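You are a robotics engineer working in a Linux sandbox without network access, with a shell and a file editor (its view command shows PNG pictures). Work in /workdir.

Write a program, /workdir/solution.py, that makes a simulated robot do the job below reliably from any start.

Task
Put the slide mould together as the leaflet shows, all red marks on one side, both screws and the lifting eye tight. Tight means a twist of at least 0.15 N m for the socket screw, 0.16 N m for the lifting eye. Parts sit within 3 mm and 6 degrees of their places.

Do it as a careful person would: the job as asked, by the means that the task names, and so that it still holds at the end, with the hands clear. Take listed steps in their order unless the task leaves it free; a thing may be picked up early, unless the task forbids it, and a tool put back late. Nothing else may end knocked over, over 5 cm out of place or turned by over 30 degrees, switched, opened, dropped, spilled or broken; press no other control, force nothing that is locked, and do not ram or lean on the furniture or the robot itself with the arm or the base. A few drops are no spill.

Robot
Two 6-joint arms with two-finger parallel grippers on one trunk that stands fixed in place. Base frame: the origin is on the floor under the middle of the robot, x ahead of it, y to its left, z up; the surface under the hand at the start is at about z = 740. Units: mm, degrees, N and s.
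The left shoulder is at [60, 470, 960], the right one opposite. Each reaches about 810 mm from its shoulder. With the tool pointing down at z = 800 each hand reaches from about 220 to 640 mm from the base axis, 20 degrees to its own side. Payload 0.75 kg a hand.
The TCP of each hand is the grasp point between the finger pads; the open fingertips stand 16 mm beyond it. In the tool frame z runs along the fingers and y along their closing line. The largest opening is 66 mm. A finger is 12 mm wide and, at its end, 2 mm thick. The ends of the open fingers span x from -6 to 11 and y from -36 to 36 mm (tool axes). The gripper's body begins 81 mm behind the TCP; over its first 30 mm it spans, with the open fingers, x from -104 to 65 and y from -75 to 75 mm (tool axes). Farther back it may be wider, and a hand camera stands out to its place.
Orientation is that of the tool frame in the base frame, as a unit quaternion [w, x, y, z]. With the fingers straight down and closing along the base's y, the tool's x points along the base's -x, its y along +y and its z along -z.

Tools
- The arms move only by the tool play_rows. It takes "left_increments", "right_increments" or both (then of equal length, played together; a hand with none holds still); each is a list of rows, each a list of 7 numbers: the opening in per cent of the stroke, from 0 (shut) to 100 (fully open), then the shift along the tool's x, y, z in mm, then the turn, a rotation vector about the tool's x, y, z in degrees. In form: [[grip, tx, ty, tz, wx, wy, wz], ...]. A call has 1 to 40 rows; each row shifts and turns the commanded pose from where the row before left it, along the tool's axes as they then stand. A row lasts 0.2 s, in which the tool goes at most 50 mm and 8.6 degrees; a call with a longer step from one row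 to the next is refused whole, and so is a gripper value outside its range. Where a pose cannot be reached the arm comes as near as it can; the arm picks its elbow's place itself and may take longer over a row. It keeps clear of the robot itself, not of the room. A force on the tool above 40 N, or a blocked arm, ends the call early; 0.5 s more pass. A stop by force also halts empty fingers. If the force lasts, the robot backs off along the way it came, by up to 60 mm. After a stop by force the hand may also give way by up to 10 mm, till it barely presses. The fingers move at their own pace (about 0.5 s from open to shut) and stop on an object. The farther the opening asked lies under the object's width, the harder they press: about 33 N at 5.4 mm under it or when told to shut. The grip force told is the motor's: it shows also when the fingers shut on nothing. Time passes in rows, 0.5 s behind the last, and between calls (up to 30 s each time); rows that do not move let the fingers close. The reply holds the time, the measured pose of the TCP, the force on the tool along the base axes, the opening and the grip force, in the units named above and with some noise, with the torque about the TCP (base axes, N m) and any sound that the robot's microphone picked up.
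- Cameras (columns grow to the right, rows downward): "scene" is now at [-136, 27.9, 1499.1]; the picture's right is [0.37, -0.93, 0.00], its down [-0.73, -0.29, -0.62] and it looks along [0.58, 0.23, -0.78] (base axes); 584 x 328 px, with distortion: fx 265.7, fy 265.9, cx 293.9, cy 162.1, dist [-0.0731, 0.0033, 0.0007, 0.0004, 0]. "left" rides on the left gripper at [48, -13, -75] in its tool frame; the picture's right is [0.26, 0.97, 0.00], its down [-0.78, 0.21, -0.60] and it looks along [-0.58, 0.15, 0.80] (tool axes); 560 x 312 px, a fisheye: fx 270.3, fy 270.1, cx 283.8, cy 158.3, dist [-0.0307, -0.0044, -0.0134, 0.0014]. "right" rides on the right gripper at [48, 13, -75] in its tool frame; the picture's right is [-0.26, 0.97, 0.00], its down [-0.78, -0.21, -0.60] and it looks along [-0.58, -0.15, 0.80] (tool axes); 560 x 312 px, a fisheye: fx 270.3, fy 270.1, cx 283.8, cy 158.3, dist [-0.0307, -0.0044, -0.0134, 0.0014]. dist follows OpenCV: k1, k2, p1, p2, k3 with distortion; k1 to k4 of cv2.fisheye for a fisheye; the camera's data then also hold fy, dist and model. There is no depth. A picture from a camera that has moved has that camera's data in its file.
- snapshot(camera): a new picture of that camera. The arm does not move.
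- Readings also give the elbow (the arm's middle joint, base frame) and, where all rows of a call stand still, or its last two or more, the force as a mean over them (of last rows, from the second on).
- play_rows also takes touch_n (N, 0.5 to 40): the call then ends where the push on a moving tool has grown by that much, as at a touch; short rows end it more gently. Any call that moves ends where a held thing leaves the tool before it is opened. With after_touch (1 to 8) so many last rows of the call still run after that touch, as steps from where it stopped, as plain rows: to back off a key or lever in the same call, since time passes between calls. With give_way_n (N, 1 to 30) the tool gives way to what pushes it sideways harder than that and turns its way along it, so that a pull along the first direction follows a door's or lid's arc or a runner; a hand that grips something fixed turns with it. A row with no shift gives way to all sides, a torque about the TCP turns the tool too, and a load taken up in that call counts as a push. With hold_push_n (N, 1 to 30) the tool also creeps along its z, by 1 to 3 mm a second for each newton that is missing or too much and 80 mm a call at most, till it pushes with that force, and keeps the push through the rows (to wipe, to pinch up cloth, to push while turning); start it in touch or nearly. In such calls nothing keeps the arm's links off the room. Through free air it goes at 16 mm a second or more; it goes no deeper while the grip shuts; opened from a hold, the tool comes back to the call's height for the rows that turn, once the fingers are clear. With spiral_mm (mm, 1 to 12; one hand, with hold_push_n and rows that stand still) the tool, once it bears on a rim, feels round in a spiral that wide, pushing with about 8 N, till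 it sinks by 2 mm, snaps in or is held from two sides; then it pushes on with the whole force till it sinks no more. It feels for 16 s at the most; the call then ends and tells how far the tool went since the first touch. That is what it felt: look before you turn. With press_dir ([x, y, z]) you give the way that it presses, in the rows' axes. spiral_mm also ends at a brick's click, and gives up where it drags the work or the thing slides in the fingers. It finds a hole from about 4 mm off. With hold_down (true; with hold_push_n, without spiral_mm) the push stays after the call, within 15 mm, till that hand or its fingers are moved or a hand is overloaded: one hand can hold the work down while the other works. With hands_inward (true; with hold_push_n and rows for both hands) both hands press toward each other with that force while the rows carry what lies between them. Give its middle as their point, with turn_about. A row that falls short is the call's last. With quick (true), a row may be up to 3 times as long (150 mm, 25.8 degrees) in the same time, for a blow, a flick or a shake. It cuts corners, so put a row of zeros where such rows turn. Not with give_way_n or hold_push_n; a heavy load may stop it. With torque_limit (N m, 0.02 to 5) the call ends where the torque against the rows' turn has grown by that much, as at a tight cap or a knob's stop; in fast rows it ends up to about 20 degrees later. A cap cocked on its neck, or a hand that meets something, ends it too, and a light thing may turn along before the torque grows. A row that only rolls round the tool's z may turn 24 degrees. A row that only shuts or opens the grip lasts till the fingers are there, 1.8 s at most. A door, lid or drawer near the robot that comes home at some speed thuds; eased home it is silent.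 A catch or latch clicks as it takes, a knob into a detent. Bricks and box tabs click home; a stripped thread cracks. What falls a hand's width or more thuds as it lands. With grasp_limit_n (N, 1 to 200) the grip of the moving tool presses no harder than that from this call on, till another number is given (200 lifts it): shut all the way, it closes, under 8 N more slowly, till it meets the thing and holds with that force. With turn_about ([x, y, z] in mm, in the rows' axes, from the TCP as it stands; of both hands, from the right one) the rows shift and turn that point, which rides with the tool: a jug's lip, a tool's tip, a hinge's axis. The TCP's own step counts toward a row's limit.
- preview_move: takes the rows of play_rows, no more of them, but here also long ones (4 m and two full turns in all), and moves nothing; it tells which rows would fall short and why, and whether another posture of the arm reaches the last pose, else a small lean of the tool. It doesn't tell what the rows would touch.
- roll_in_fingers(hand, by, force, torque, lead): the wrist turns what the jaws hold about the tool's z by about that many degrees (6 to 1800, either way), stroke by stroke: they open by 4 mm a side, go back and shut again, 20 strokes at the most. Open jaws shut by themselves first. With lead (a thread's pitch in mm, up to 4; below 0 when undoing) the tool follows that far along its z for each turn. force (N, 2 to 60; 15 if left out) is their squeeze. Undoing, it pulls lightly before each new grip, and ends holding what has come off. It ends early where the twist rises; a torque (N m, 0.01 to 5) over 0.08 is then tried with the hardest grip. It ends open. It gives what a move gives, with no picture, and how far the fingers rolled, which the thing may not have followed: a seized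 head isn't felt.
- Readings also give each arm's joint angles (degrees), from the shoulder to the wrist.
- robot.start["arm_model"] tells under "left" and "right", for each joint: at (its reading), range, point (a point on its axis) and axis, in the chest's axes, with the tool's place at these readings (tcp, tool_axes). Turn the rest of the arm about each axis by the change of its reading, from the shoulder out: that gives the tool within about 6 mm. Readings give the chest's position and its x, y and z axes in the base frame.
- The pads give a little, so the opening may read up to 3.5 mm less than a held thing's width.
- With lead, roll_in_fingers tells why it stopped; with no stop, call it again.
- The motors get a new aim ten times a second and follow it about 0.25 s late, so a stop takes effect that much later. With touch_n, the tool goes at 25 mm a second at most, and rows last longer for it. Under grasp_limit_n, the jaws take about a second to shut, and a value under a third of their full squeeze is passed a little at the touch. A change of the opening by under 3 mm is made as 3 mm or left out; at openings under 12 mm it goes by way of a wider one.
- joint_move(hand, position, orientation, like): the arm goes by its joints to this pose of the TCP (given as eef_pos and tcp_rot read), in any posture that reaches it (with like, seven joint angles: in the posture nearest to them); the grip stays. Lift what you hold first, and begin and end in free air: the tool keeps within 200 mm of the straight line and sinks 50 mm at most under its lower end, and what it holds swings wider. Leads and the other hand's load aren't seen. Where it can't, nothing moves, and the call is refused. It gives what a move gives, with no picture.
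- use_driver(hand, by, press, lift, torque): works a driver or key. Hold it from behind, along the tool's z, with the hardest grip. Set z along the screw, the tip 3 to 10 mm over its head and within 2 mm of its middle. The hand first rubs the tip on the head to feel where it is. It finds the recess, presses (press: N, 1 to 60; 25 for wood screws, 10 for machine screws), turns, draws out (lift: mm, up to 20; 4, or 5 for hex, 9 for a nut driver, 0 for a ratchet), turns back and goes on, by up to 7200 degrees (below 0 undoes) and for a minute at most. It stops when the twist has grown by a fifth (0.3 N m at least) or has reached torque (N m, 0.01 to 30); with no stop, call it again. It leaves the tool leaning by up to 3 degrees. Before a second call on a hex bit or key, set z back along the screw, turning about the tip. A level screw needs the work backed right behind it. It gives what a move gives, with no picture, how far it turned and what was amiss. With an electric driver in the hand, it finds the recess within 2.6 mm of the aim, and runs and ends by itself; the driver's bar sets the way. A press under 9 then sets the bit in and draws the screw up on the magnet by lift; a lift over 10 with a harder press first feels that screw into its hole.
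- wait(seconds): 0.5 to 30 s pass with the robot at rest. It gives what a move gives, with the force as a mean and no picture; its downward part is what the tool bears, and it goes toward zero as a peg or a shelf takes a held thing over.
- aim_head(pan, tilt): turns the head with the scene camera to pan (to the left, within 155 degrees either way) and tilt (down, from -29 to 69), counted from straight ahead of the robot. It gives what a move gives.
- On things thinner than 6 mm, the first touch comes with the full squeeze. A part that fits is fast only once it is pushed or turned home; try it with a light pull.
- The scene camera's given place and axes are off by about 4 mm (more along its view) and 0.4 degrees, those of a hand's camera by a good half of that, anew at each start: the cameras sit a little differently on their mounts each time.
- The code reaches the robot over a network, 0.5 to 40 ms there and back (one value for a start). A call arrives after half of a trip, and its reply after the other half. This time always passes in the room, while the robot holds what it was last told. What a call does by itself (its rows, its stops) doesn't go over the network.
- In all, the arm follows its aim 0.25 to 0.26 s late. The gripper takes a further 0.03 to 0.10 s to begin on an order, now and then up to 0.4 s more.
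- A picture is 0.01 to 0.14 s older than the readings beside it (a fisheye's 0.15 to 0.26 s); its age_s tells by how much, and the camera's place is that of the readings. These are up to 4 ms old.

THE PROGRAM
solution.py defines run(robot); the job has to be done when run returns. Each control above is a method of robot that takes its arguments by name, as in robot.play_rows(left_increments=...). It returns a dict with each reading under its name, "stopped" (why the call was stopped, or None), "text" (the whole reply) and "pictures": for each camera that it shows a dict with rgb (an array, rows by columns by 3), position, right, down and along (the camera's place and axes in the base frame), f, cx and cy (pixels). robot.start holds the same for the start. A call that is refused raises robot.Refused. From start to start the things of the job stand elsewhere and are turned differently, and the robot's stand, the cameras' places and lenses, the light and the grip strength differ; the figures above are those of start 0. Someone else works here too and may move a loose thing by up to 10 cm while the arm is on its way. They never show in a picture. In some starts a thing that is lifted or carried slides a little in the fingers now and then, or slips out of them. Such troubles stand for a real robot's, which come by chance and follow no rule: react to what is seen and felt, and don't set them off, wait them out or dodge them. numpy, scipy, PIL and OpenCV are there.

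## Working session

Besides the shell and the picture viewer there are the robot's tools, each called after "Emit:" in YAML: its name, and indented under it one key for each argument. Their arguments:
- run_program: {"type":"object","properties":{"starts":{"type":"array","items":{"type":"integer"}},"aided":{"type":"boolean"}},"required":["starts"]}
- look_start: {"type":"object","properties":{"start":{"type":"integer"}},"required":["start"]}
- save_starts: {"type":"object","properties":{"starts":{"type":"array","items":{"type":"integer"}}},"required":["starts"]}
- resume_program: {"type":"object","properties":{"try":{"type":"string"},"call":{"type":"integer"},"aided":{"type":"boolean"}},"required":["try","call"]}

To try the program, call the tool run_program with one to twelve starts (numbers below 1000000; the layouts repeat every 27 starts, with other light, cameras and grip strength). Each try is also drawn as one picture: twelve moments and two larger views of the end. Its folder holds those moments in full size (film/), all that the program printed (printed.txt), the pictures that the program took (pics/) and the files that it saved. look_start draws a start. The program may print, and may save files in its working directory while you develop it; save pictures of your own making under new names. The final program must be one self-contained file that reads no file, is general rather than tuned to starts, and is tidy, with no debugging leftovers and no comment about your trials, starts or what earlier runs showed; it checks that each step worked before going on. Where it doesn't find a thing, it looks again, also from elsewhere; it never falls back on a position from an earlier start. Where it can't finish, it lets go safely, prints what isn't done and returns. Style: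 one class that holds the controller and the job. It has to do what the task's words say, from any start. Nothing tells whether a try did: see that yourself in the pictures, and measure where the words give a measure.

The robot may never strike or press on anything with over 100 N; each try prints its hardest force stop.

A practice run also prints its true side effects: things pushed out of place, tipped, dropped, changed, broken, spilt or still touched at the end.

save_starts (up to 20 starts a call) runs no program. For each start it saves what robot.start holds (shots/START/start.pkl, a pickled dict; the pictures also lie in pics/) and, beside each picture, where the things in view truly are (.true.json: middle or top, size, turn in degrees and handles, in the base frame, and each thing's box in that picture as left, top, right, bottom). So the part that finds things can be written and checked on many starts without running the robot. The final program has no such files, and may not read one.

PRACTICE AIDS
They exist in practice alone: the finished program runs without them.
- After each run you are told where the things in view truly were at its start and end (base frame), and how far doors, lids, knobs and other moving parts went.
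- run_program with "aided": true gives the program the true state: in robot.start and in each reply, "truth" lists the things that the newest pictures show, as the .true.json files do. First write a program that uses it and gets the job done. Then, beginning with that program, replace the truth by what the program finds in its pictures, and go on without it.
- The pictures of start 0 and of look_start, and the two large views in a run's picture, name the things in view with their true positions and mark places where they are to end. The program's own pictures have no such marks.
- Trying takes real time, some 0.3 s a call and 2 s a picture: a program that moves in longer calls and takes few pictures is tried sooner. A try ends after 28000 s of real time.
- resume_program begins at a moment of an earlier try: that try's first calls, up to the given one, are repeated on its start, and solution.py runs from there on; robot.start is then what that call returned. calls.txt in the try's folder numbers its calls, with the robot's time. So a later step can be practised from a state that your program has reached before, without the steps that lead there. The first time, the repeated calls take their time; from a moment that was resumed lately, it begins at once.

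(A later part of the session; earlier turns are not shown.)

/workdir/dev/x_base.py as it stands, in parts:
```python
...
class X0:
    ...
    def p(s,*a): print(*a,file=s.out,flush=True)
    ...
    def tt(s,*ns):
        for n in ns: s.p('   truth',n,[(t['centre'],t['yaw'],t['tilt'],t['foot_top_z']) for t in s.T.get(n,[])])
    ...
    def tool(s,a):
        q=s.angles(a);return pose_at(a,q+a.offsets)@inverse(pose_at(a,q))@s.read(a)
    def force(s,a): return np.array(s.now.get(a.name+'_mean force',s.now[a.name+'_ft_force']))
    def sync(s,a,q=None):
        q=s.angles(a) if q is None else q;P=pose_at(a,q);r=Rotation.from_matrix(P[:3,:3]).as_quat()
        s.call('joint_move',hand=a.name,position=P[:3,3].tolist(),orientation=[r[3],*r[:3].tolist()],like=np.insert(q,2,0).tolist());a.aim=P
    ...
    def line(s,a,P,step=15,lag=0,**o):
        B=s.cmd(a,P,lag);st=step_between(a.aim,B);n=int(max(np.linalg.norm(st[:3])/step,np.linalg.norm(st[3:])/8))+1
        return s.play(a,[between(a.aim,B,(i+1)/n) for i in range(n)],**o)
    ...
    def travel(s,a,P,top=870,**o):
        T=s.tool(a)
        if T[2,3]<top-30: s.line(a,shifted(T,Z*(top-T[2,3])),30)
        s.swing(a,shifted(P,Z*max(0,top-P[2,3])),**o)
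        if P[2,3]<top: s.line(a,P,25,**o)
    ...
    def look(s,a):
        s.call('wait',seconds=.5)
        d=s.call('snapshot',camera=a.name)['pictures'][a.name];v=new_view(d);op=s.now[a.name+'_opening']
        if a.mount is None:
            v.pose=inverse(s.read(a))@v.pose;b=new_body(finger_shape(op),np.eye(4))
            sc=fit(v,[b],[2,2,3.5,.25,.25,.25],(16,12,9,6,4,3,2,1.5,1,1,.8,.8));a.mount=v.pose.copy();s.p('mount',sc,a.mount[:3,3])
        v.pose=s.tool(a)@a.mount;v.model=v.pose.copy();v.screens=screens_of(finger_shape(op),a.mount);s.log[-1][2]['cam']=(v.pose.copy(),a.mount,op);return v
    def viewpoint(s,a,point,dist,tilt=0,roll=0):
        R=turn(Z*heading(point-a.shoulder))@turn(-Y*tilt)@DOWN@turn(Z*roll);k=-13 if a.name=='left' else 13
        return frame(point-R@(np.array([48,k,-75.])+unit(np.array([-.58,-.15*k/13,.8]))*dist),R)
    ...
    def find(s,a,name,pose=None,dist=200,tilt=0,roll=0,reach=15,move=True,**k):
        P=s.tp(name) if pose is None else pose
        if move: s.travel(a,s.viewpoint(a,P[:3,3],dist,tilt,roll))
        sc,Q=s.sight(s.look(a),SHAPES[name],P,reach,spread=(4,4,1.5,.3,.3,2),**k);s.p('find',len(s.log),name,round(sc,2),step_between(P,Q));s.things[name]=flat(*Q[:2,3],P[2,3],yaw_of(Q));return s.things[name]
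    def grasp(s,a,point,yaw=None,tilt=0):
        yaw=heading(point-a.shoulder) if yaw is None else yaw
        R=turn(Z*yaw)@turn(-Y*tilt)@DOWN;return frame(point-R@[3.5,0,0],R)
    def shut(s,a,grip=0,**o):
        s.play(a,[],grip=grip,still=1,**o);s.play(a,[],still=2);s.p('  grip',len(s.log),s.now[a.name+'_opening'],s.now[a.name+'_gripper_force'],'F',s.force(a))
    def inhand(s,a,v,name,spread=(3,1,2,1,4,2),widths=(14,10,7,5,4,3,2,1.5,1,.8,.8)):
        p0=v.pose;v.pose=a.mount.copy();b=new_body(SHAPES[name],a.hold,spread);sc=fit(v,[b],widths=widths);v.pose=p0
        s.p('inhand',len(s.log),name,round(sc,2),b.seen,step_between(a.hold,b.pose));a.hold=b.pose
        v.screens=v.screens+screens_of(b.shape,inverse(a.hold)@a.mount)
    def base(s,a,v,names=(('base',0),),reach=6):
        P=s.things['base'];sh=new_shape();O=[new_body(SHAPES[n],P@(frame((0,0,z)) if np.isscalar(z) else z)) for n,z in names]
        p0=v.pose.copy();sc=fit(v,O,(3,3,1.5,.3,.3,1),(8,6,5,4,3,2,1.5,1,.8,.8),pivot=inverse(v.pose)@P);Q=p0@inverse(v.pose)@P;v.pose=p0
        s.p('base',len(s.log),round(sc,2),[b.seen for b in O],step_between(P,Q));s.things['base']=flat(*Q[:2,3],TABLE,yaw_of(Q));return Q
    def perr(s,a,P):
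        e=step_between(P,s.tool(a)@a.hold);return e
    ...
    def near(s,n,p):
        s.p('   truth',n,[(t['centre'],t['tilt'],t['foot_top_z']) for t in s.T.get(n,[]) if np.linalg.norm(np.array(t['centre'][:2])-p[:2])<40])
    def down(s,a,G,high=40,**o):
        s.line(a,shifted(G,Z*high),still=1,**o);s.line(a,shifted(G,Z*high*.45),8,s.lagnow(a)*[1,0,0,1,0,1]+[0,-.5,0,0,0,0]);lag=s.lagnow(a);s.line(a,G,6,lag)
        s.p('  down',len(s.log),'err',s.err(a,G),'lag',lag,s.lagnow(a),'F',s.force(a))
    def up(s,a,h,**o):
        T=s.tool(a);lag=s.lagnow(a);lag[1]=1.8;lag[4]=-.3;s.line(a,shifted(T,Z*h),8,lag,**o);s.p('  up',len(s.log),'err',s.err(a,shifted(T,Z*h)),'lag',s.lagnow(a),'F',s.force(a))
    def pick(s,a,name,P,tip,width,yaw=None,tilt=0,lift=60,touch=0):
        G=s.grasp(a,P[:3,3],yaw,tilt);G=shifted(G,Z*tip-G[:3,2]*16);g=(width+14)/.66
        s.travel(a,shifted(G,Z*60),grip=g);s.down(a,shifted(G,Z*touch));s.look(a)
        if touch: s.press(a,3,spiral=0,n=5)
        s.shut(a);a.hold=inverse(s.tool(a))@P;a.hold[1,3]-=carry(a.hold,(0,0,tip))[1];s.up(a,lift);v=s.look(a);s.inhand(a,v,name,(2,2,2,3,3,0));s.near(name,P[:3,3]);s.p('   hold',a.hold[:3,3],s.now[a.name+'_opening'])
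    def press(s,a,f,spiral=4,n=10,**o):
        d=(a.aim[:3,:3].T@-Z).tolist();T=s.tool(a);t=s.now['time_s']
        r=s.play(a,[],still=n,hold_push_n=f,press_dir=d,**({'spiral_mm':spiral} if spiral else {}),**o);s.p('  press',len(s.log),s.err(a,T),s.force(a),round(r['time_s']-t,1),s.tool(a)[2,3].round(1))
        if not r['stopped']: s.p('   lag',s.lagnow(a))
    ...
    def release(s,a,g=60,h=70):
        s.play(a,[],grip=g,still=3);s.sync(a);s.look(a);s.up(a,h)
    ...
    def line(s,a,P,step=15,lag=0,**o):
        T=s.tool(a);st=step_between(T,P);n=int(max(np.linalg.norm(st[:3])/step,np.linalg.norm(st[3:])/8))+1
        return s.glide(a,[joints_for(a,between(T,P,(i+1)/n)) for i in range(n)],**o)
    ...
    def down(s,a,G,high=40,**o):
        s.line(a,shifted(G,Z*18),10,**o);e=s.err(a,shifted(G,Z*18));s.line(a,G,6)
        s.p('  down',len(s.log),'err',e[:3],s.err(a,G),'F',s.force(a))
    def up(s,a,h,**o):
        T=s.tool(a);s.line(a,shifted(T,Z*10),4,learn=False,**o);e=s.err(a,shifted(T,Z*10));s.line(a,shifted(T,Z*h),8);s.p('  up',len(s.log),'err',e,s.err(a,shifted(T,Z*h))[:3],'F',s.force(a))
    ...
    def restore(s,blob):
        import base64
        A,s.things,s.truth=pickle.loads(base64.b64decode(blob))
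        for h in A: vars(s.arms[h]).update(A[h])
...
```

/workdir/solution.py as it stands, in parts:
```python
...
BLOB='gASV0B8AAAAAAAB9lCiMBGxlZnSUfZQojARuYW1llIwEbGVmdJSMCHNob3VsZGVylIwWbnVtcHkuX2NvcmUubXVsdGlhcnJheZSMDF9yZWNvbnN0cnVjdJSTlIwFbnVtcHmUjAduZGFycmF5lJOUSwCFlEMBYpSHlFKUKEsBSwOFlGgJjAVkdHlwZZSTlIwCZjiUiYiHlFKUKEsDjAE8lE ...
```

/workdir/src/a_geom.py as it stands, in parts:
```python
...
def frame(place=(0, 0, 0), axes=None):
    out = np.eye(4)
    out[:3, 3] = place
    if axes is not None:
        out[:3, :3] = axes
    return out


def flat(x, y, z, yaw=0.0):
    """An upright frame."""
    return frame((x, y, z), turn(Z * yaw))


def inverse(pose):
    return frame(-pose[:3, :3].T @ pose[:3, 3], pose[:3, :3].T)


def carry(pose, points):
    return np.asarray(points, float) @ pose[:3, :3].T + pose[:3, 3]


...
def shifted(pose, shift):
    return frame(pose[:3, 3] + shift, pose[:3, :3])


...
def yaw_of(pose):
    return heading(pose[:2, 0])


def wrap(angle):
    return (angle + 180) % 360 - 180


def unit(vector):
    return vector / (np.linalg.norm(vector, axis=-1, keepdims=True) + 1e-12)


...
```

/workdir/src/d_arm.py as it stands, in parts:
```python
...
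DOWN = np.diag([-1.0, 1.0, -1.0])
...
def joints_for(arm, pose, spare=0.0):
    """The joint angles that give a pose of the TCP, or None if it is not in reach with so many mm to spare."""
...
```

```bash
cd /workdir && cat dev/x_base.py dev/mk.sh dev/load.py dev/dbg.py dev/c1.py
```

```text
import pickle,time
np.set_printoptions(precision=2,suppress=True,linewidth=170)
def pose_of(position, quaternion):
    return frame(position, Rotation.from_quat([*quaternion[1:], quaternion[0]]).as_matrix())
def between(a, b, share):
    return frame(a[:3, 3] + (b[:3, 3] - a[:3, 3]) * share, a[:3, :3] @ turn(step_between(a, b)[3:] * share))
NAMES={'mould base':'base','tread insert':'insert','last core':'core','parts rack':'rack','guide pin':'pin','socket screw':'screw','sprue bush':'bush','lifting eye':'eye'}
class X0:
    def __init__(s,robot):
        s.robot=robot;s.now=robot.start;s.log=[];s.out=open('out.txt','w');s.truth={};s.note(robot.start);s.things={}
        s.arms={h:Record(name=h,shoulder=np.array([60,470*k,960.]),sign=-k,offsets=np.zeros(6),grip=100,aim=None,mount=None,lag=np.zeros(6)) for h,k in (('left',1),('right',-1))}
        s.L,s.R=s.arms['left'],s.arms['right']
    def p(s,*a): print(*a,file=s.out,flush=True)
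    def note(s,r):
        T={}
        for t in r.get('truth') or []: T.setdefault(NAMES.get(t['name'],t['name']),[]).append(t)
        s.truth.update(T);s.T=T
    def tp(s,n,i=0):
        if n=='rack': return s.tp('size plug')@flat(-25,50,-22)
        t=s.truth[n][i];return flat(*t['centre'][:2],t['foot_top_z'][0],t['yaw'])
    def tt(s,*ns):
        for n in ns: s.p('   truth',n,[(t['centre'],t['yaw'],t['tilt'],t['foot_top_z']) for t in s.T.get(n,[])])
    def call(s,tool,**k):
        r=getattr(s.robot,tool)(**k);s.log.append((tool,k,r));s.note(r)
        if 'left_eef_pos' in r: s.now=r
        return r
    def extra(s,r):
        return [l for l in r['text'].split('\n') if not l.startswith(('left_','right_','time_s','chest','head pan')) and 'allow a turn' not in l]
    def read(s,a): return pose_of(s.now[a.name+'_eef_pos'],s.now[a.name+'_tcp_rot'])
    def angles(s,a):
        q=joints_for(a,s.read(a));return np.delete(s.now[a.name+'_joint angles'],2) if q is None else q
    def tool(s,a):
        q=s.angles(a);return pose_at(a,q+a.offsets)@inverse(pose_at(a,q))@s.read(a)
    def force(s,a): return np.array(s.now.get(a.name+'_mean force',s.now[a.name+'_ft_force']))
    def sync(s,a,q=None):
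        q=s.angles(a) if q is None else q;P=pose_at(a,q);r=Rotation.from_matrix(P[:3,:3]).as_quat()
        s.call('joint_move',hand=a.name,position=P[:3,3].tolist(),orientation=[r[3],*r[:3].tolist()],like=np.insert(q,2,0).tolist());a.aim=P
    def play(s,a,aims,grip=None,still=0,**o):
        if grip is not None: a.grip=grip
        rows=[]
        for P in aims:
            st=step_between(a.aim,P);n=int(np.ceil(max(np.linalg.norm(st[:3])/48,np.linalg.norm(st[3:])/8.4,1e-6)));A=a.aim
            for i in range(n):
                B=between(A,P,(i+1)/n);rows.append([a.grip,*step_between(a.aim,B).tolist()]);a.aim=B
        rows+=[[a.grip,0,0,0,0,0,0]]*still
        while rows:
            r=s.call('play_rows',**{a.name+'_increments':rows[:40]},**o);rows=rows[40:]
            if r['stopped'] or s.extra(r): s.p('  !',len(s.log),r['stopped'],s.extra(r))
            if r['stopped'] or 'out of reach' in r['text']: a.aim=s.read(a);break
        return r
    def cmd(s,a,P,lag=0):
        q=joints_for(a,P);assert q is not None,('reach',P);return pose_at(a,q-a.offsets-lag)
    def swing(s,a,P,**o):
        q0=joints_for(a,a.aim);q=joints_for(a,s.cmd(a,P));n=int(np.abs(q-q0).max()/5)+1
        return s.play(a,[pose_at(a,q0+(q-q0)*(i+1)/n) for i in range(n)],**o)
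    def line(s,a,P,step=15,lag=0,**o):
        B=s.cmd(a,P,lag);st=step_between(a.aim,B);n=int(max(np.linalg.norm(st[:3])/step,np.linalg.norm(st[3:])/8))+1
        return s.play(a,[between(a.aim,B,(i+1)/n) for i in range(n)],**o)
    def lagnow(s,a): return s.angles(a)-joints_for(a,a.aim)
    def err(s,a,P):
        T=s.tool(a);return np.r_[T[:3,3]-P[:3,3],turn_of(T[:3,:3]@P[:3,:3].T)]
    def travel(s,a,P,top=870,**o):
        T=s.tool(a)
        if T[2,3]<top-30: s.line(a,shifted(T,Z*(top-T[2,3])),30)
        s.swing(a,shifted(P,Z*max(0,top-P[2,3])),**o)
        if P[2,3]<top: s.line(a,P,25,**o)
    def descend(s,a,P,high=25,**o):
        s.line(a,shifted(P,Z*high));lag=s.lagnow(a);s.line(a,P,8,lag,**o);a.lag=s.lagnow(a);s.p('  desc',len(s.log),'err',s.err(a,P),'lag',a.lag,'F',s.force(a))
    def look(s,a):
        s.call('wait',seconds=.5)
        d=s.call('snapshot',camera=a.name)['pictures'][a.name];v=new_view(d);op=s.now[a.name+'_opening']
        if a.mount is None:
            v.pose=inverse(s.read(a))@v.pose;b=new_body(finger_shape(op),np.eye(4))
            sc=fit(v,[b],[2,2,3.5,.25,.25,.25],(16,12,9,6,4,3,2,1.5,1,1,.8,.8));a.mount=v.pose.copy();s.p('mount',sc,a.mount[:3,3])
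        v.pose=s.tool(a)@a.mount;v.model=v.pose.copy();v.screens=screens_of(finger_shape(op),a.mount);s.log[-1][2]['cam']=(v.pose.copy(),a.mount,op);return v
    def viewpoint(s,a,point,dist,tilt=0,roll=0):
        R=turn(Z*heading(point-a.shoulder))@turn(-Y*tilt)@DOWN@turn(Z*roll);k=-13 if a.name=='left' else 13
        return frame(point-R@(np.array([48,k,-75.])+unit(np.array([-.58,-.15*k/13,.8]))*dist),R)
    def sight(s,v,shape,pose,reach=25,yaws=np.arange(-6,7,2.),spread=(8,8,8,3,3,3),others=()):
        best=None;p0=v.model;v.pose=p0.copy();b=new_body(shape,pose);B=[b,*others]
        for c in search(v,b,B,reach,yaws,6):
            v.pose=pose@inverse(c)@p0
            sc=fit(v,B,spread,(6,5,4,3,3,2,2,1.5,1,1,.8,.8),pivot=inverse(v.pose)@pose)
            if best is None or sc>best[0]: best=(sc,v.pose.copy())
        v.pose=p0.copy();return best[0],p0@inverse(best[1])@pose
    def calibrate(s,a,name,dist=250):
        O=[];P0=s.tp(name);P=P0;x=np.zeros(9)
        for tilt,roll in ((-10,0),(0,-70),(15,0),(0,70),(5,150),(-20,0)):
            V=s.viewpoint(a,P[:3,3],dist,tilt,roll)
            if joints_for(a,V,15) is None: continue
            s.travel(a,V);v=s.look(a);sc,seen=s.sight(v,SHAPES[name],P,35 if not O else 15)
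            if sc>.5: O.append((s.angles(a),s.read(a),inverse(s.tool(a))@seen))
            def res(x):
                Q=moved(P0,np.r_[x[6:8],0,0,0,x[8]])
                return np.concatenate([step_between(Q,pose_at(a,q+x[:6])@inverse(pose_at(a,q))@rd@rel)/[.6,.6,.6,.15,.15,.15] for q,rd,rel in O]+[x/[3,3,3,3,3,3,2,2,1]])
            r=least_squares(res,x);x=r.x;a.offsets=x[:6];P=moved(P0,np.r_[x[6:8],0,0,0,x[8]]);s.p('cal',round(sc,2),x,'rms',np.std(r.fun).round(2))
        s.things[name]=P
    def find(s,a,name,pose=None,dist=200,tilt=0,roll=0,reach=15,move=True,**k):
        P=s.tp(name) if pose is None else pose
        if move: s.travel(a,s.viewpoint(a,P[:3,3],dist,tilt,roll))
        sc,Q=s.sight(s.look(a),SHAPES[name],P,reach,spread=(4,4,1.5,.3,.3,2),**k);s.p('find',len(s.log),name,round(sc,2),step_between(P,Q));s.things[name]=flat(*Q[:2,3],P[2,3],yaw_of(Q));return s.things[name]
    def grasp(s,a,point,yaw=None,tilt=0):
        yaw=heading(point-a.shoulder) if yaw is None else yaw
        R=turn(Z*yaw)@turn(-Y*tilt)@DOWN;return frame(point-R@[3.5,0,0],R)
    def shut(s,a,grip=0,**o):
        s.play(a,[],grip=grip,still=1,**o);s.play(a,[],still=2);s.p('  grip',len(s.log),s.now[a.name+'_opening'],s.now[a.name+'_gripper_force'],'F',s.force(a))
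    def inhand(s,a,v,name,spread=(3,1,2,1,4,2),widths=(14,10,7,5,4,3,2,1.5,1,.8,.8)):
        p0=v.pose;v.pose=a.mount.copy();b=new_body(SHAPES[name],a.hold,spread);sc=fit(v,[b],widths=widths);v.pose=p0
        s.p('inhand',len(s.log),name,round(sc,2),b.seen,step_between(a.hold,b.pose));a.hold=b.pose
        v.screens=v.screens+screens_of(b.shape,inverse(a.hold)@a.mount)
    def base(s,a,v,names=(('base',0),),reach=6):
        P=s.things['base'];sh=new_shape();O=[new_body(SHAPES[n],P@(frame((0,0,z)) if np.isscalar(z) else z)) for n,z in names]
        p0=v.pose.copy();sc=fit(v,O,(3,3,1.5,.3,.3,1),(8,6,5,4,3,2,1.5,1,.8,.8),pivot=inverse(v.pose)@P);Q=p0@inverse(v.pose)@P;v.pose=p0
        s.p('base',len(s.log),round(sc,2),[b.seen for b in O],step_between(P,Q));s.things['base']=flat(*Q[:2,3],TABLE,yaw_of(Q));return Q
    def perr(s,a,P):
        e=step_between(P,s.tool(a)@a.hold);return e
    def rack(s,a,at=(0,0,30),dist=230,tilt=0,roll=0):
        P=s.things['rack'];s.travel(a,s.viewpoint(a,carry(P,at),dist,tilt,roll),grip=100);return s.find(a,'rack',P,move=False,reach=8)
    def near(s,n,p):
        s.p('   truth',n,[(t['centre'],t['tilt'],t['foot_top_z']) for t in s.T.get(n,[]) if np.linalg.norm(np.array(t['centre'][:2])-p[:2])<40])
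    def down(s,a,G,high=40,**o):
        s.line(a,shifted(G,Z*high),still=1,**o);s.line(a,shifted(G,Z*high*.45),8,s.lagnow(a)*[1,0,0,1,0,1]+[0,-.5,0,0,0,0]);lag=s.lagnow(a);s.line(a,G,6,lag)
        s.p('  down',len(s.log),'err',s.err(a,G),'lag',lag,s.lagnow(a),'F',s.force(a))
    def up(s,a,h,**o):
        T=s.tool(a);lag=s.lagnow(a);lag[1]=1.8;lag[4]=-.3;s.line(a,shifted(T,Z*h),8,lag,**o);s.p('  up',len(s.log),'err',s.err(a,shifted(T,Z*h)),'lag',s.lagnow(a),'F',s.force(a))
    def pick(s,a,name,P,tip,width,yaw=None,tilt=0,lift=60,touch=0):
        G=s.grasp(a,P[:3,3],yaw,tilt);G=shifted(G,Z*tip-G[:3,2]*16);g=(width+14)/.66
        s.travel(a,shifted(G,Z*60),grip=g);s.down(a,shifted(G,Z*touch));s.look(a)
        if touch: s.press(a,3,spiral=0,n=5)
        s.shut(a);a.hold=inverse(s.tool(a))@P;a.hold[1,3]-=carry(a.hold,(0,0,tip))[1];s.up(a,lift);v=s.look(a);s.inhand(a,v,name,(2,2,2,3,3,0));s.near(name,P[:3,3]);s.p('   hold',a.hold[:3,3],s.now[a.name+'_opening'])
    def press(s,a,f,spiral=4,n=10,**o):
        d=(a.aim[:3,:3].T@-Z).tolist();T=s.tool(a);t=s.now['time_s']
        r=s.play(a,[],still=n,hold_push_n=f,press_dir=d,**({'spiral_mm':spiral} if spiral else {}),**o);s.p('  press',len(s.log),s.err(a,T),s.force(a),round(r['time_s']-t,1),s.tool(a)[2,3].round(1))
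        if not r['stopped']: s.p('   lag',s.lagnow(a))
    def bring(s,a,P,gap=5,yaw=None):
        T=s.tool(a)@a.hold;dy=heading(P[:3,3]-a.shoulder)-heading(T[:3,3]-a.shoulder) if yaw is None else yaw
        P=flat(*P[:3,3],yaw_of(T)+dy);G=P@inverse(a.hold);s.travel(a,shifted(G,Z*60));s.down(a,shifted(G,Z*gap));s.p('perr',s.perr(a,P));return P
    def release(s,a,g=60,h=70):
        s.play(a,[],grip=g,still=3);s.sync(a);s.look(a);s.up(a,h)
    def glide(s,a,path,learn=True,**o):
        if not hasattr(a,'w'):
            a.w=np.array([[0,0,-.15,0],[.15,.15,-.4,-.09],[.1,.05,-.3,-.05],[0,0,-.3,0],[0,0,-.32,0],[0,0,-.3,0]]);a.C=np.tile(np.diag([.3,.05,.15,.03])**2,(6,1,1))
        here=s.angles(a);lag=here-joints_for(a,a.aim);aims=[];run=np.zeros(6)
        for q in path:
            q=q-a.offsets;ch=q-here;run=np.where(ch*run>=0,run+ch,ch)
            lag=lag+((lag_terms(a,q,np.sign(ch))*a.w).sum(1)-lag)*(1-np.exp(-np.abs(ch)/.2));aims.append(pose_at(a,q-lag));here=q
        r=s.play(a,aims,**o)
        if learn and not r['stopped'] and 'out of reach' not in r['text']:
            F=lag_terms(a,here,np.sign(run));e=s.lagnow(a)-(F*a.w).sum(1);a.C[:,0,0]+=.08**2
            for j in np.flatnonzero(np.abs(run)>.8):
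                k=a.C[j]@F[j]/(F[j]@a.C[j]@F[j]+.2**2);a.w[j]+=k*e[j];a.C[j]-=np.outer(k,F[j]@a.C[j])
        return r
    def line(s,a,P,step=15,lag=0,**o):
        T=s.tool(a);st=step_between(T,P);n=int(max(np.linalg.norm(st[:3])/step,np.linalg.norm(st[3:])/8))+1
        return s.glide(a,[joints_for(a,between(T,P,(i+1)/n)) for i in range(n)],**o)
    def swing(s,a,P,**o):
        q0=s.angles(a)+a.offsets;q=joints_for(a,P);assert q is not None,('reach',P);n=int(np.abs(q-q0).max()/5)+1
        return s.glide(a,[q0+(q-q0)*(i+1)/n for i in range(n)],**o)
    def down(s,a,G,high=40,**o):
        s.line(a,shifted(G,Z*18),10,**o);e=s.err(a,shifted(G,Z*18));s.line(a,G,6)
        s.p('  down',len(s.log),'err',e[:3],s.err(a,G),'F',s.force(a))
    def up(s,a,h,**o):
        T=s.tool(a);s.line(a,shifted(T,Z*10),4,learn=False,**o);e=s.err(a,shifted(T,Z*10));s.line(a,shifted(T,Z*h),8);s.p('  up',len(s.log),'err',e,s.err(a,shifted(T,Z*h))[:3],'F',s.force(a))
    def begin(s):
        for a in (s.L,s.R): s.sync(a);s.swing(a,frame((250,-600*a.sign,1050),DOWN))
        s.call('aim_head',pan=5,tilt=55);s.call('snapshot',camera='scene')
    def save(s):
        pickle.dump((s.robot.start,s.log),open('log.pkl','wb'));pickle.dump(({h:vars(a) for h,a in s.arms.items()},s.things,s.truth),open('state.pkl','wb'))
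    def restore(s,blob):
        import base64
        A,s.things,s.truth=pickle.loads(base64.b64decode(blob))
        for h in A: vars(s.arms[h]).update(A[h])
def run(robot):
    s=X0(robot)
    try: job(s)
    except Exception:
        import traceback;s.p(traceback.format_exc())
    finally: s.save()
#!/bin/bash
# mk.sh experiment.py [run whose state to restore]
cd /workdir; cat src/[a-d]_*.py dev/x_base.py $1 > solution.py
[ -n "$2" ] && echo "BLOB='$(base64 -w0 $2/state.pkl)'" >> solution.py
python3 -c "import ast;ast.parse(open('solution.py').read())"
import glob
for f in sorted(glob.glob('src/[a-d]_*.py'))+['dev/dbg.py']: exec(open(f).read())
ARMS={h:Record(name=h,shoulder=np.array([60,470*s,960.]),sign=-s) for h,s in (('left',1),('right',-1))}
import pickle,sys,glob
np.set_printoptions(precision=2,suppress=True,linewidth=170)
def pics(run):
    st,log=pickle.load(open(run+'/log.pkl','rb')); out=[]; last=st
    for i,(n,k,r) in enumerate(log):
        if 'left_eef_pos' in r: last=r
        if n=='snapshot': out.append(dict(r['pictures'][k['camera']],cam=k['camera'],rep=last,truth=r.get('truth'),call=i))
    return out
def draw(v,bodies,s=2,gamma=0.8,crop=None):
    im=cv2.resize((255*(v.rgb/255.)**gamma).astype(np.uint8),None,fx=s,fy=s,interpolation=cv2.INTER_CUBIC)
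    for b in bodies:
        e=visible(v,b,bodies)
        if not len(e): continue
        _,px,n=trace(v,b.pose,e); o,st=match(v,px,n,e[:,6],.8)
        for p,oo,ss in zip(px,o,st):
            cv2.circle(im,tuple(np.round(((p+.5)*s-.5)*16).astype(int)),16 if s<4 else 20,(0,255,0) if abs(oo)<.8 and ss>.15 else (255,0,255),-1,cv2.LINE_AA,4)
    if crop is not None:
        c=project(v,carry(inverse(v.pose),crop[0])); im=cv2.getRectSubPix(im,(crop[1]*s,crop[2]*s),tuple(map(float,(c+.5)*s)))
    return np.ascontiguousarray(im[::-1,::-1]) if v.fisheye else im
def sheet(ims,cols,name='v/a.png',labels=None):
    ims=[i.copy() for i in ims]
    for i,l in zip(ims,labels or []): cv2.putText(i,str(l),(3,14),0,.5,(255,255,0),1)
    while len(ims)%cols: ims.append(np.zeros_like(ims[0]))
    cv2.imwrite(name,np.vstack([np.hstack(ims[i:i+cols]) for i in range(0,len(ims),cols)])[...,::-1])
def readpose(rep,h):
    q=rep[h+'_tcp_rot']; return frame(rep[h+'_eef_pos'],Rotation.from_quat([*q[1:],q[0]]).as_matrix())
def calib(d,rep,h,views=None):
    v=new_view(d);T=readpose(rep,h);m0=inverse(T)@v.pose;v.pose=m0.copy()
    b=new_body(finger_shape(rep[h+'_opening']),np.eye(4))
    s=fit(v,[b],[2,2,3.5,.25,.25,.25],(16,12,9,6,4,3,2,1.5,1,1,.8,.8))
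    return v.pose,step_between(m0,v.pose),s,m0
exec(open('dev/load.py').read())
import time
def views(run):
    st,log=pickle.load(open(run+'/log.pkl','rb'));out={}
    for i,(n,k,r) in enumerate(log,1):
        if n=='snapshot' and 'cam' in r:
            v=new_view(r['pictures'][k['camera']]);v.pose,v.mount,op=r['cam'];v.model=v.pose.copy();v.screens=screens_of(finger_shape(op),v.mount);v.truth=r.get('truth');out[i]=v
    return out
if __name__=='__main__':
  ims=[]
  for run in ('runs/018_start13','runs/018_start2'):
    V=views(run)
    for i,x in ((45,-2),(48,-2),(74,-12)):
        v=V[i];v.pose=v.mount.copy();t=time.time();best=None
        for side in (1,-1):
          G=frame(np.array([x+3.5,side*43.4,18.3]),DOWN)@frame((0,0,0));G=frame(np.array([x,side*43.4,18.3])-DOWN@[3.5,0,0],DOWN);H0=inverse(G);piv=frame((x,side*43.4,13))
          for roll in (4,9):
            for pitch in (0,7,14,22,30):
                b=new_body(SHAPES['cavity plate'],H0@piv@frame(axes=turn([side*roll,pitch,0]))@inverse(piv),(4,4,4,5,5,5));sc=fit(v,[b],widths=(14,10,7,5,4,3,2,1.5,1,.8))
                if best is None or sc>best[0]: best=(sc,b,step_between(H0@piv,b.pose@piv),side)
        print(run,i,best[0],best[2],best[3],time.time()-t);ims.append(draw(v,[best[1]],1))
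  sheet(ims,3)
```

```bash
cd /workdir && cat dev/t10.py dev/t9.py dev/t7.py; cat dev/tr.py dev/mont.py dev/lay.py; python3 dev/lay.py; cat runs/020_start13/out.txt | tail -50
```

```text
exec_src=None
def droop(s,a,H0,piv,side):
    v=s.look(a);v.pose=a.mount.copy();best=None
    for roll in (3,9):
        for pitch in (-12,-6,0,6,12):
            b=new_body(SHAPES['cavity plate'],H0@piv@frame(axes=turn([side*roll,pitch,0]))@inverse(piv),(4,4,4,5,5,5));sc=fit(v,[b],widths=(14,10,7,5,4,3,2,1.5,1,.8))
            if best is None or sc>best[0]: best=(sc,b.pose)
    a.hold=best[1];P=s.tool(a)@a.hold;s.p('   droop',round(best[0],2),step_between(H0@piv,a.hold@piv),'tilt',round(angle_between(P[:3,2],Z),1),s.now['left_opening'])
def over(s,a,name,z,stack):
    P=s.things['base']@frame((0,0,z));G=P@inverse(a.hold);back=unit(G[:3,0]*[1,1,0])
    s.travel(a,shifted(G,Z*(75-z+25)+back*100),top=860)
    v=s.look(a);s.inhand(a,v,name,(2,2,2,2,2,2));B=s.base(a,v,stack);P=B@frame((0,0,z));G=P@inverse(a.hold)
    s.line(a,shifted(G,Z*(75-z+25)),12);s.line(a,shifted(G,Z*(52-z+25)),6);s.p('perr',s.perr(a,P))
    v=s.look(a);s.inhand(a,v,name,(2,2,2,2,2,2));s.tt(name,'base');keep=s.things['base'];s.base(a,v,stack);s.things['base']=keep;G=P@inverse(a.hold)
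    for h in (40,30,20,10):
        h=h-z+25
        if h<0: break
        s.line(a,shifted(G,Z*h),4,learn=False);s.p('perr',s.perr(a,P),s.force(a))
    s.press(a,4,0,8);s.p('perr',s.perr(a,P),s.force(a));s.look(a);s.tt(name,'base');s.release(a,100 if z>30 else 75);s.look(a);s.tt(name,'base')
def job(s):
    L,R=s.L,s.R;s.restore(BLOB);s.sync(L)
    s.line(L,s.things['top plate']@inverse(L.hold),8);s.release(L,100)
    s.find(L,'base',flat(402,25,740,-96),dist=250,reach=10)
    C=s.find(L,'cavity plate',flat(295,443,740,-81),dist=240,reach=12);x=3.5;side=-1;y=side*43.7
    G=s.grasp(L,carry(C,(x,y,1.5+16.8)),yaw_of(C),0)
    s.travel(L,shifted(G,Z*50),grip=80);s.down(L,G);s.shut(L);L.hold=inverse(s.tool(L))@C;H0=L.hold.copy();s.line(L,shifted(G,Z*70),5)
    droop(s,L,H0,frame((x,y,13)),side);s.line(L,shifted(C,Z*90)@inverse(L.hold))
    pins=[('pin',frame((100,y,5))) for y in (43,-43)]
    over(s,L,'cavity plate',25,[('base',0),('insert',25)]+pins)
    s.base(L,s.look(L),[('base',0),('cavity plate',25)])
    C=s.find(L,'top plate',s.things['top plate'],dist=240,reach=12)
    G=s.grasp(L,carry(C,(3,0,13.5+16.8)),yaw_of(C)+180,0)
    s.travel(L,shifted(G,Z*50),grip=100);s.down(L,G);s.shut(L);L.hold=inverse(s.tool(L))@C;s.up(L,90)
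    v=s.look(L);s.inhand(L,v,'top plate',(2,2,2,4,4,2))
    over(s,L,'top plate',51,[('base',0),('cavity plate',25)]+pins)
    s.travel(L,frame((250,600,1000),DOWN))
def droop(s,a,H0,piv,side):
    v=s.look(a);v.pose=a.mount.copy();best=None
    for roll in (3,9):
        for pitch in (-20,-12,-6,0,6,12,20):
            b=new_body(SHAPES['cavity plate'],H0@piv@frame(axes=turn([side*roll,pitch,0]))@inverse(piv),(4,4,4,5,5,5));sc=fit(v,[b],widths=(14,10,7,5,4,3,2,1.5,1,.8))
            if best is None or sc>best[0]: best=(sc,b.pose)
    a.hold=best[1];P=s.tool(a)@a.hold;s.p('   droop',round(best[0],2),step_between(H0@piv,a.hold@piv),'tilt',round(angle_between(P[:3,2],Z),1),s.now['left_opening'])
    return P
def job(s):
    L,R=s.L,s.R
    s.begin();s.calibrate(L,'top plate');C=s.tp('cavity plate');C0=C
    for x,flip in ((3,0),(7,0),(11,0),(3,180)):
        C=s.find(L,'cavity plate',C,dist=240,reach=20,tilt=-10)
        side=1 if carry(C,(0,44,0))[0]>C[0,3] else -1
        y=side*(60+27+x*.14)/2
        G=s.grasp(L,carry(C,(x,y,1.5+16.8)),yaw_of(C)+flip,0)
        s.travel(L,shifted(G,Z*50),grip=80);s.down(L,G);s.shut(L);L.hold=inverse(s.tool(L))@C;H0=L.hold.copy();s.p('x',x,flip,inverse(H0)[:3,3])
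        r=s.line(L,shifted(G,Z*70),5)
        if not r['stopped']:
            for k in range(3):
                P=droop(s,L,H0,frame((x,y,13)),side);s.line(L,shifted(C0,Z*(50 if k<2 else 10))@inverse(L.hold),5)
            s.line(L,shifted(C0,Z*-2)@inverse(L.hold),4)
        s.release(L,80);C=s.tp('cavity plate')
def align(s,a,name,P,gap,stack,spread=(2,2,2,3,3,0),rnd=True):
    rel=inverse(s.things['base'])@P
    v=s.look(a);s.inhand(a,v,name,spread);B=s.base(a,v,stack);P=B@rel
    if rnd: P=P@flat(0,0,0,yaw_of(inverse(P)@s.tool(a)@a.hold))
    s.p('perr',s.perr(a,P));s.line(a,shifted(P@inverse(a.hold),Z*gap),5);s.p('perr',s.perr(a,P));return P
def job(s):
    L,R=s.L,s.R;s.restore(BLOB);s.sync(R);st=[('base',0),('insert',25)]
    H=s.bring(R,s.things['base']@frame((18,0,34)),20);align(s,R,'date plug',H,3,st)
    s.press(R,8);s.look(R);s.near('date plug',H[:3,3]);s.release(R);s.look(R);s.near('date plug',H[:3,3])
    for x,hy in ((-25,43),(25,-43)):
        K=s.rack(R)
        s.pick(R,'pin',K@frame((x,50,4)),40,12,tilt=12)
        H=s.bring(R,s.things['base']@frame((100,hy,25)),20);align(s,R,'pin',H,3,st)
        s.press(R,10);s.release(R);s.look(R);s.near('pin',H[:3,3])
    s.travel(R,frame((250,-600,1000),DOWN))
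    s.sync(L);s.find(L,'base',s.things['base'],dist=250,reach=10)
    C=s.find(L,'cavity plate',dist=240,reach=12)
    G=s.grasp(L,carry(C,(0,-44,12+16)),yaw_of(C),0);s.p(joints_for(L,G))
    s.travel(L,shifted(G,Z*50),grip=80);s.down(L,G);s.look(L);s.shut(L);L.hold=inverse(s.tool(L))@C;s.up(L,110);s.p('lag',s.lagnow(L),s.now['left_torque'])
    v=s.look(L);s.inhand(L,v,'cavity plate',(2,2,2,4,4,2));s.tt('cavity plate')
    P=s.things['base']@frame((0,0,25));G=P@inverse(L.hold)
    s.travel(L,shifted(G,Z*90),top=880);s.down(L,shifted(G,Z*60));s.p('perr',s.perr(L,P))
    align(s,L,'cavity plate',P,45,st,(2,2,2,2,2,2),False);s.tt('cavity plate')
    s.press(L,10);s.p('perr',s.perr(L,P));s.look(L);s.tt('cavity plate');s.release(L,80);s.look(L);s.tt('cavity plate','base')
    C=s.find(L,'top plate',dist=240,reach=12)
    G=s.grasp(L,carry(C,(8,0,15+16)),yaw_of(C)+180,0);s.p(joints_for(L,G))
    s.travel(L,shifted(G,Z*50),grip=100);s.down(L,G);s.look(L);s.shut(L);L.hold=inverse(s.tool(L))@C;s.up(L,110);s.p('lag',s.lagnow(L),s.now['left_torque'])
    v=s.look(L);s.inhand(L,v,'top plate',(2,2,2,4,4,2));s.tt('top plate')
import pickle,sys,numpy as np
st,log=pickle.load(open(sys.argv[1]+'/log.pkl','rb'));lo,hi=(int(sys.argv[3]),int(sys.argv[4])) if len(sys.argv)>3 else (0,1e9)
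last={}
for i,(n,k,r) in enumerate(log,1):
    if not lo<=i<=hi: continue
    for nm in sys.argv[2].split(','):
        T=[(tuple(int(c) for c in t['centre']),int(t['yaw']),t['tilt']) for t in r.get('truth') or [] if nm in t['name']]
        last.setdefault(nm,set());T=[t for t in T if t not in last[nm]];last[nm].update(T)
        if T: print(i,n,nm,T)
import sys,cv2,numpy as np
# usage: mont.py out cols scale rot files...
out,cols,sc,rot=sys.argv[1],int(sys.argv[2]),float(sys.argv[3]),int(sys.argv[4]); fs=sys.argv[5:]
ims=[]
for f in fs:
    im=cv2.imread(f)
    if rot and 'scene' not in f: im=im[::-1,::-1].copy()
    im=cv2.resize(im,(int(560*sc),int(312*sc)),interpolation=cv2.INTER_CUBIC if sc>=1 else cv2.INTER_AREA)
    cv2.putText(im,f.split('/')[-1][:-4],(3,14),0,0.5,(0,255,255),1)
    ims.append(im)
while len(ims)%cols: ims.append(np.zeros_like(ims[0]))
cv2.imwrite(out,np.vstack([np.hstack(ims[i:i+cols]) for i in range(0,len(ims),cols)]))
import json,glob,numpy as np
def layout(n):
    T={}
    for f in glob.glob(f'shots/{n}/pics/*.true.json'):
        for t in json.load(open(f))['things']: T.setdefault(t['name'],{})[tuple(t['centre'])]=t
    return {k:list(v.values()) for k,v in T.items()}
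if __name__=='__main__':
    print(sorted({k for n in range(27) for k in layout(n)}))
    for n in range(27):
        L=layout(n);s=f'{n:2d}'
        for k,a in (('mould base','B'),('tread insert','I'),('last core','C'),('cavity plate','cav'),('top plate','top'),('size plug','sp'),('sprue bush','bu'),('lifting eye','ey'),('hex key','key')):
            t=[v for kk,v in L.items() if k in kk]
            s+=f' {a}'+('(%d,%d,%d)'%(*t[0][0]['centre'][:2],t[0][0]['yaw']) if t else '?')
        print(s)
['cavity plate', 'date plug', 'guide pin', 'hex key', 'key rest', 'last core', 'lifting eye', 'mould base', 'parts rack', 'size plug', 'socket screw', 'sprue bush', 'top plate', 'tread insert', 'washer']
 0 B(425,85,98) I(279,-179,-97) C(383,-151,-86) cav(292,364,-100) top(479,362,-88) sp(462,-298,-89) bu(507,-89,46) ey? key?
 1 B(462,276,43) I(253,11,-90) C(362,-22,88) cav(308,571,-108) top(483,540,-93) sp(498,-110,-80) bu(397,-155,-164) ey? key?
 2 B(402,156,-91) I(268,-20,-95) C(383,-82,-86) cav(294,503,-97) top(479,450,72) sp(476,-123,-83) bu(692,-132,-102) ey? key?
 3 B(475,147,3) I(259,-51,-94) C(380,-52,-99) cav(312,491,-91) top(497,374,104) sp(483,-168,-83) bu(547,52,-107) ey(634,-155,153) key(267,128,-122)
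 4 B(470,154,-94) I(267,-26,-97) C(363,-101,-91) cav(333,421,-83) top(514,430,-96) sp(467,-160,-90) bu(623,-127,22) ey? key?
 5 B(470,224,-136) I(268,2,-73) C(368,-83,-94) cav(283,496,-89) top(476,494,110) sp(482,-151,-100) bu(427,57,-146) ey(500,44,156) key?
 6 B(467,122,-123) I(255,-208,-78) C(359,-220,-93) cav(343,428,-92) top(495,414,-93) sp(470,-230,-90) bu(337,-40,74) ey(630,-203,-156) key?
 7 B(429,144,4) I(277,-233,-49) C(408,-256,89) cav(279,371,-79) top(450,371,-92) sp(498,-288,-89) bu(396,-47,-73) ey(468,-74,31) key?
 8 B(412,239,95) I(255,-50,-77) C(377,-126,103) cav(324,535,-68) top(502,504,-92) sp(471,-132,-93) bu(712,-183,-171) ey(669,-73,5) key?
 9 B(464,122,-45) I(280,-199,-88) C(381,-163,-91) cav(298,400,-91) top(463,393,-101) sp(470,-230,-90) bu(403,-338,70) ey? key?
10 B(438,100,-105) I(217,-84,-87) C(329,-160,-96) cav(256,383,-92) top(420,381,-78) sp(429,-266,-83) bu(249,-276,-81) ey? key?
11 B(419,237,-103) I(283,-74,-101) C(372,-3,-90) cav(285,517,-93) top(481,516,-60) sp(467,-148,-91) bu(537,125,3) ey(547,48,86) key?
12 B(476,188,-63) I(257,-65,-80) C(419,-110,-72) cav(282,505,-90) top(469,474,-75) sp(532,-156,-89) bu(312,85,77) ey(375,-148,120) key?
13 B(396,37,-88) I(270,-185,-74) C(383,-214,88) cav(295,438,-83) top(494,374,103) sp(470,-230,-90) bu(638,-189,-177) ey? key?
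14 B(480,82,-107) I(249,-178,-90) C(376,-225,-85) cav(289,392,-90) top(470,383,-66) sp(467,-265,-84) bu(592,-85,179) ey? key?
15 B(466,221,-145) I(273,7,-72) C(380,-128,-91) cav(326,523,-89) top(482,506,-99) sp(470,-130,-90) bu(442,-247,58) ey(667,-103,84) key?
16 B(466,167,-15) I(257,-57,-89) C(382,-125,-102) cav(304,480,-106) top(496,450,-76) sp(470,-180,-90) bu(526,24,-91) ey(637,-222,-124) key?
17 B(460,121,-12) I(266,-108,-92) C(392,-102,-94) cav(285,543,-98) top(502,448,77) sp(470,-130,-90) bu(629,26,153) ey? key?
18 B(453,153,-67) I(256,-159,-89) C(377,-176,-110) cav(310,436,-87) top(457,432,-93) sp(494,-168,-89) bu(321,86,-7) ey(335,-108,44) key(266,209,-117)
19 B(561,98,-96) I(428,61,-102) C(379,-209,-61) cav(366,401,-97) top(562,440,-86) sp(509,-215,-89) bu(583,-338,100) ey(495,-316,-119) key(313,41,-67)
20 B(413,145,11) I(200,-80,-89) C(320,-118,-97) cav(285,413,-96) top(473,384,-84) sp(420,-190,-90) bu(480,-3,-87) ey(506,-290,-116) key?
21 B(411,82,-36) I(233,-208,-93) C(313,-223,87) cav(274,394,-82) top(449,366,-81) sp(409,-303,-98) bu(628,-343,-94) ey? key?
22 B(406,219,78) I(226,-44,-82) C(308,-162,88) cav(283,496,-96) top(447,490,-88) sp(440,-150,-81) bu(574,81,-180) ey? key?
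23 B(468,168,-162) I(286,-159,-83) C(341,7,173) cav(292,402,-101) top(498,425,-93) sp(438,-226,-92) bu(626,-182,-36) ey? key?
24 B(503,187,-96) I(260,-42,-89) C(368,-70,94) cav(319,495,-91) top(514,476,-81) sp(462,-139,-87) bu(354,-219,111) ey? key?
25 B(462,142,150) I(267,-137,-102) C(356,-169,-89) cav(297,437,-95) top(460,405,95) sp(479,-225,-84) bu(556,-329,-55) ey? key?
26 B(448,107,-180) I(269,-147,-98) C(364,-138,-85) cav(291,379,-91) top(464,418,74) sp(457,-160,-93) bu(632,-72,61) ey(480,-7,-36) key(282,170,-91)
  ! 20 None ["left hand out of reach, approached as far as the arm can: row 4 (row 4: the arm would meet the robot's body; short by 5.0 mm and 0.0 degrees)"]
  down 20 err [0.38 0.56 0.9 ] [ 0.61  1.05  4.67  0.41 -0.12  0.08] F [ 0.4 -0.5  3.3]
  grip 22 32.6 25.7 F [ 2.82 -2.95  7.85]
   droop 0.78 [ 0.01  0.74 -1.19 -2.02 -0.3   0.94] tilt 3.6 32.8
inhand 29 cavity plate 0.79 149 [-0.11 -0.07 -0.1  -0.07  0.09  0.08]
base 29 0.89 [40, 16, 0, 0] [ 0.17  0.34  0.57 -0.05 -0.05  0.26]
perr [-2.72 -1.73 46.46 -0.66  0.51  0.29]
inhand 33 cavity plate 0.83 149 [-0.08  0.01  0.06 -0.01  0.06 -0.01]
   truth cavity plate [([401.0, 28.0, 824.0], -95.0, 2, [808.0, 840.0])]
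   truth base [([402.0, 25.0, 756.0], -96.0, 0, [740.0, 773.0])]
base 33 0.9 [26, 27, 0, 0] [ 0.09  0.31  0.16 -0.05 -0.05 -0.3 ]
perr [-1.52 -1.28 36.   -0.22  0.04  0.13] [  0.2  -0.8 -10.6]
perr [-0.8  -1.22 26.15 -0.32  0.29  0.06] [ -3.7   6.3 -11. ]
perr [-0.22 -0.83 16.85 -0.31  0.29 -0.25] [  0.9  -1.  -10.1]
perr [-1.17 -1.33  6.69 -0.38  0.21  0.02] [  0.5  -0.2 -11.1]
  press 38 [ 0.43 -0.48 -6.41 -0.33 -0.32  0.09] [-0.4  -0.18 -3.23] 2.2 790.0
   lag [-0.12  1.72  1.63  0.86 -1.41 -0.33]
perr [-0.68 -0.72  0.52 -0.03 -0.09  0.1 ] [-0.4  -0.18 -3.23]
   truth cavity plate [([401.0, 26.0, 779.0], -95.0, 0, [765.0, 792.0])]
   truth base [([402.0, 25.0, 756.0], -96.0, 0, [740.0, 773.0])]
  up 46 err [ 3.4  -4.61 13.98 -1.17 -0.92  0.1 ] [ 4.71 -5.41 17.09] F [ 0.4 -0.5 -3.6]
   truth cavity plate [([402.0, 26.0, 778.0], -95.0, 0, [765.0, 791.0])]
   truth base [([402.0, 25.0, 756.0], -96.0, 0, [740.0, 773.0])]
base 50 0.73 [22, 185] [-0.75  0.47  0.86  0.13 -0.03  0.17]
find 54 top plate 0.9 [ 1.08  0.93  0.04 -0.1  -0.08  0.18]
  down 58 err [-0.28  0.4   0.04] [ 1.04  0.49  0.83 -0.03 -0.37 -0.  ] F [-0.8 -0.8  2.5]
  grip 60 55.8 26.3 F [ 1.45 -0.5   5.06]
  up 62 err [-3.81  0.63 -8.58  0.13  1.33 -0.01] [-1.96  1.92 -9.94] F [  0.8  -0.8 -12. ]
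inhand 64 top plate 0.8 178 [ 0.07 -0.26 -0.05 -0.34  0.45 -0.07]
Traceback (most recent call last):
  File "solution.py", line 759, in run
    try: job(s)
         ~~~^^^
  File "solution.py", line 797, in job
    over(s,L,'top plate',51,[('base',0),('cavity plate',25)]+pins)
    ~~~~^^^^^^^^^^^^^^^^^^^^^^^^^^^^^^^^^^^^^^^^^^^^^^^^^^^^^^^^^^
  File "solution.py", line 773, in over
    s.travel(a,shifted(G,Z*(75-z+25)+back*100),top=860)
    ~~~~~~~~^^^^^^^^^^^^^^^^^^^^^^^^^^^^^^^^^^^^^^^^^^^
  File "solution.py", line 649, in travel
    s.swing(a,shifted(P,Z*max(0,top-P[2,3])),**o)
    ~~~~~~~^^^^^^^^^^^^^^^^^^^^^^^^^^^^^^^^^^^^^^
  File "solution.py", line 741, in swing
    q0=s.angles(a)+a.offsets;q=joints_for(a,P);assert q is not None,('reach',P);n=int(np.abs(q-q0).max()/5)+1
                                                      ^^^^^^^^^^^^^
AssertionError: ('reach', array([[ -0.09,  -1.  ,   0.  , 393.53],
       [ -1.  ,   0.09,  -0.01, -74.59],
       [  0.01,  -0.  ,  -1.  , 869.39],
       [  0.  ,   0.  ,   0.  ,   1.  ]]))
```

View /workdir/start0/pics/000_scene.png

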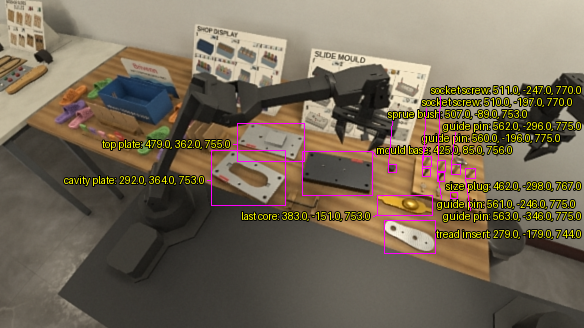

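```bash
cd /workdir && tail -3 runs/020_start13/calls.txt | cut -c1-200; cat > dev/t11.py <<'EOF'
def align(s,a,name,P,gap,stack,spread=(2,2,2,3,3,0),rnd=True):
    rel=inverse(s.things['base'])@P
    v=s.look(a);s.inhand(a,v,name,spread);B=s.base(a,v,stack);P=B@rel
    if rnd: P=P@flat(0,0,0,yaw_of(inverse(P)@s.tool(a)@a.hold))
    s.p('perr',s.perr(a,P));s.line(a,shifted(P@inverse(a.hold),Z*gap),5);s.p('perr',s.perr(a,P));return P
def job(s):
    L,R=s.L,s.R;s.restore(BLOB);s.sync(R)
    pins=[('pin',frame((100,y,5))) for y in (43,-43)];st=[('base',0),('cavity plate',25)]+pins
    C=s.find(R,'core',flat(383,-214,740,88),dist=230,reach=12)
    G=s.grasp(R,carry(C,(0,0,3+16)),yaw_of(C),0);s.p(joints_for(R,G))
    s.travel(R,shifted(G,Z*50),grip=90);s.down(R,G);s.shut(R);R.hold=inverse(s.tool(R))@C;s.up(R,90)
    v=s.look(R);s.inhand(R,v,'core',(2,2,2,4,4,2));s.tt('core')
    P=s.things['base']@frame((0,0,42));G=P@inverse(R.hold);s.p(joints_for(R,shifted(G,Z*60)))
    s.travel(R,shifted(G,Z*60),top=860);s.down(R,shifted(G,Z*30))
    P=align(s,R,'core',P,12,st,(2,2,2,2,2,2),False);s.tt('core')
    s.press(R,4,0,8);s.p('perr',s.perr(R,P));s.look(R);s.tt('core');s.release(R,70);s.look(R);s.tt('core')
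    s.travel(R,frame((250,-500,950),DOWN))
    a=L;name='top plate';s.sync(L);s.line(L,shifted(s.tool(L),Z*20))
    P=s.things['base']@frame((0,0,51));G=P@inverse(a.hold);side=unit(a.shoulder-G[:3,3])*[1,1,0]
    s.travel(a,shifted(G,Z*55+side*60),top=860)
    v=s.look(a);s.inhand(a,v,name,(2,2,2,2,2,2));keep=s.things['base'];B=s.base(a,v,st+[('core',42)]);s.things['base']=keep
    s.line(a,shifted(G,Z*45),12);s.line(a,shifted(G,Z*26),6);s.p('perr',s.perr(a,P));s.look(a)
    for h in (16,8):
        s.line(a,shifted(G,Z*h),4,learn=False);s.p('perr',s.perr(a,P),s.force(a))
    s.press(a,4,0,8);s.p('perr',s.perr(a,P),s.force(a));s.look(a);s.tt(name,'base');s.release(a,100);s.look(a);s.tt(name,'base')
    s.travel(L,frame((250,500,950),DOWN))
    st=[('base',0),('cavity plate',25),('top plate',51)]+pins
    s.travel(R,s.viewpoint(R,carry(s.things['base'],(0,0,60)),220));s.base(R,s.look(R),st)
    W=s.find(R,'washer',flat(297,-330,740),dist=170,reach=10,yaws=[0])
    s.pick(R,'washer',W,0,16,touch=3)
    H=s.things['base']@frame((0,-46,63));s.p('hole',H[:3,3])
    G=s.grasp(R,H[:3,3],yaw_of(H)+90);T=s.tool(R)@R.hold;H=flat(*H[:3,3],yaw_of(T)+wrap(yaw_of(G)-yaw_of(s.tool(R))));G=H@inverse(R.hold)
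    s.travel(R,shifted(G,Z*60));s.down(R,shifted(G,Z*25));H=align(s,R,'washer',H,4,st);s.press(R,3,0,6);s.look(R);s.release(R,36);s.look(R);s.near('washer',H[:3,3])
    W=s.find(R,'screw',flat(297,-250,740),dist=200,reach=10,yaws=[0])
    s.pick(R,'screw',W,46,13)
    H=s.things['base']@frame((0,-46,65));G=s.grasp(R,H[:3,3],yaw_of(H)+90);T=s.tool(R)@R.hold;H=flat(*H[:3,3],yaw_of(T)+wrap(yaw_of(G)-yaw_of(s.tool(R))));G=H@inverse(R.hold)
    s.travel(R,shifted(G,Z*40),top=890);s.down(R,shifted(G,Z*18));H=align(s,R,'screw',H,4,st);s.press(R,5,0,20);s.look(R);s.near('screw',H[:3,3]);s.near('washer',H[:3,3])
EOF
dev/mk.sh dev/t11.py runs/020_start13
```

```text
461 615.7 s play_rows
462 616.8 s wait
463 616.8 s snapshot
```

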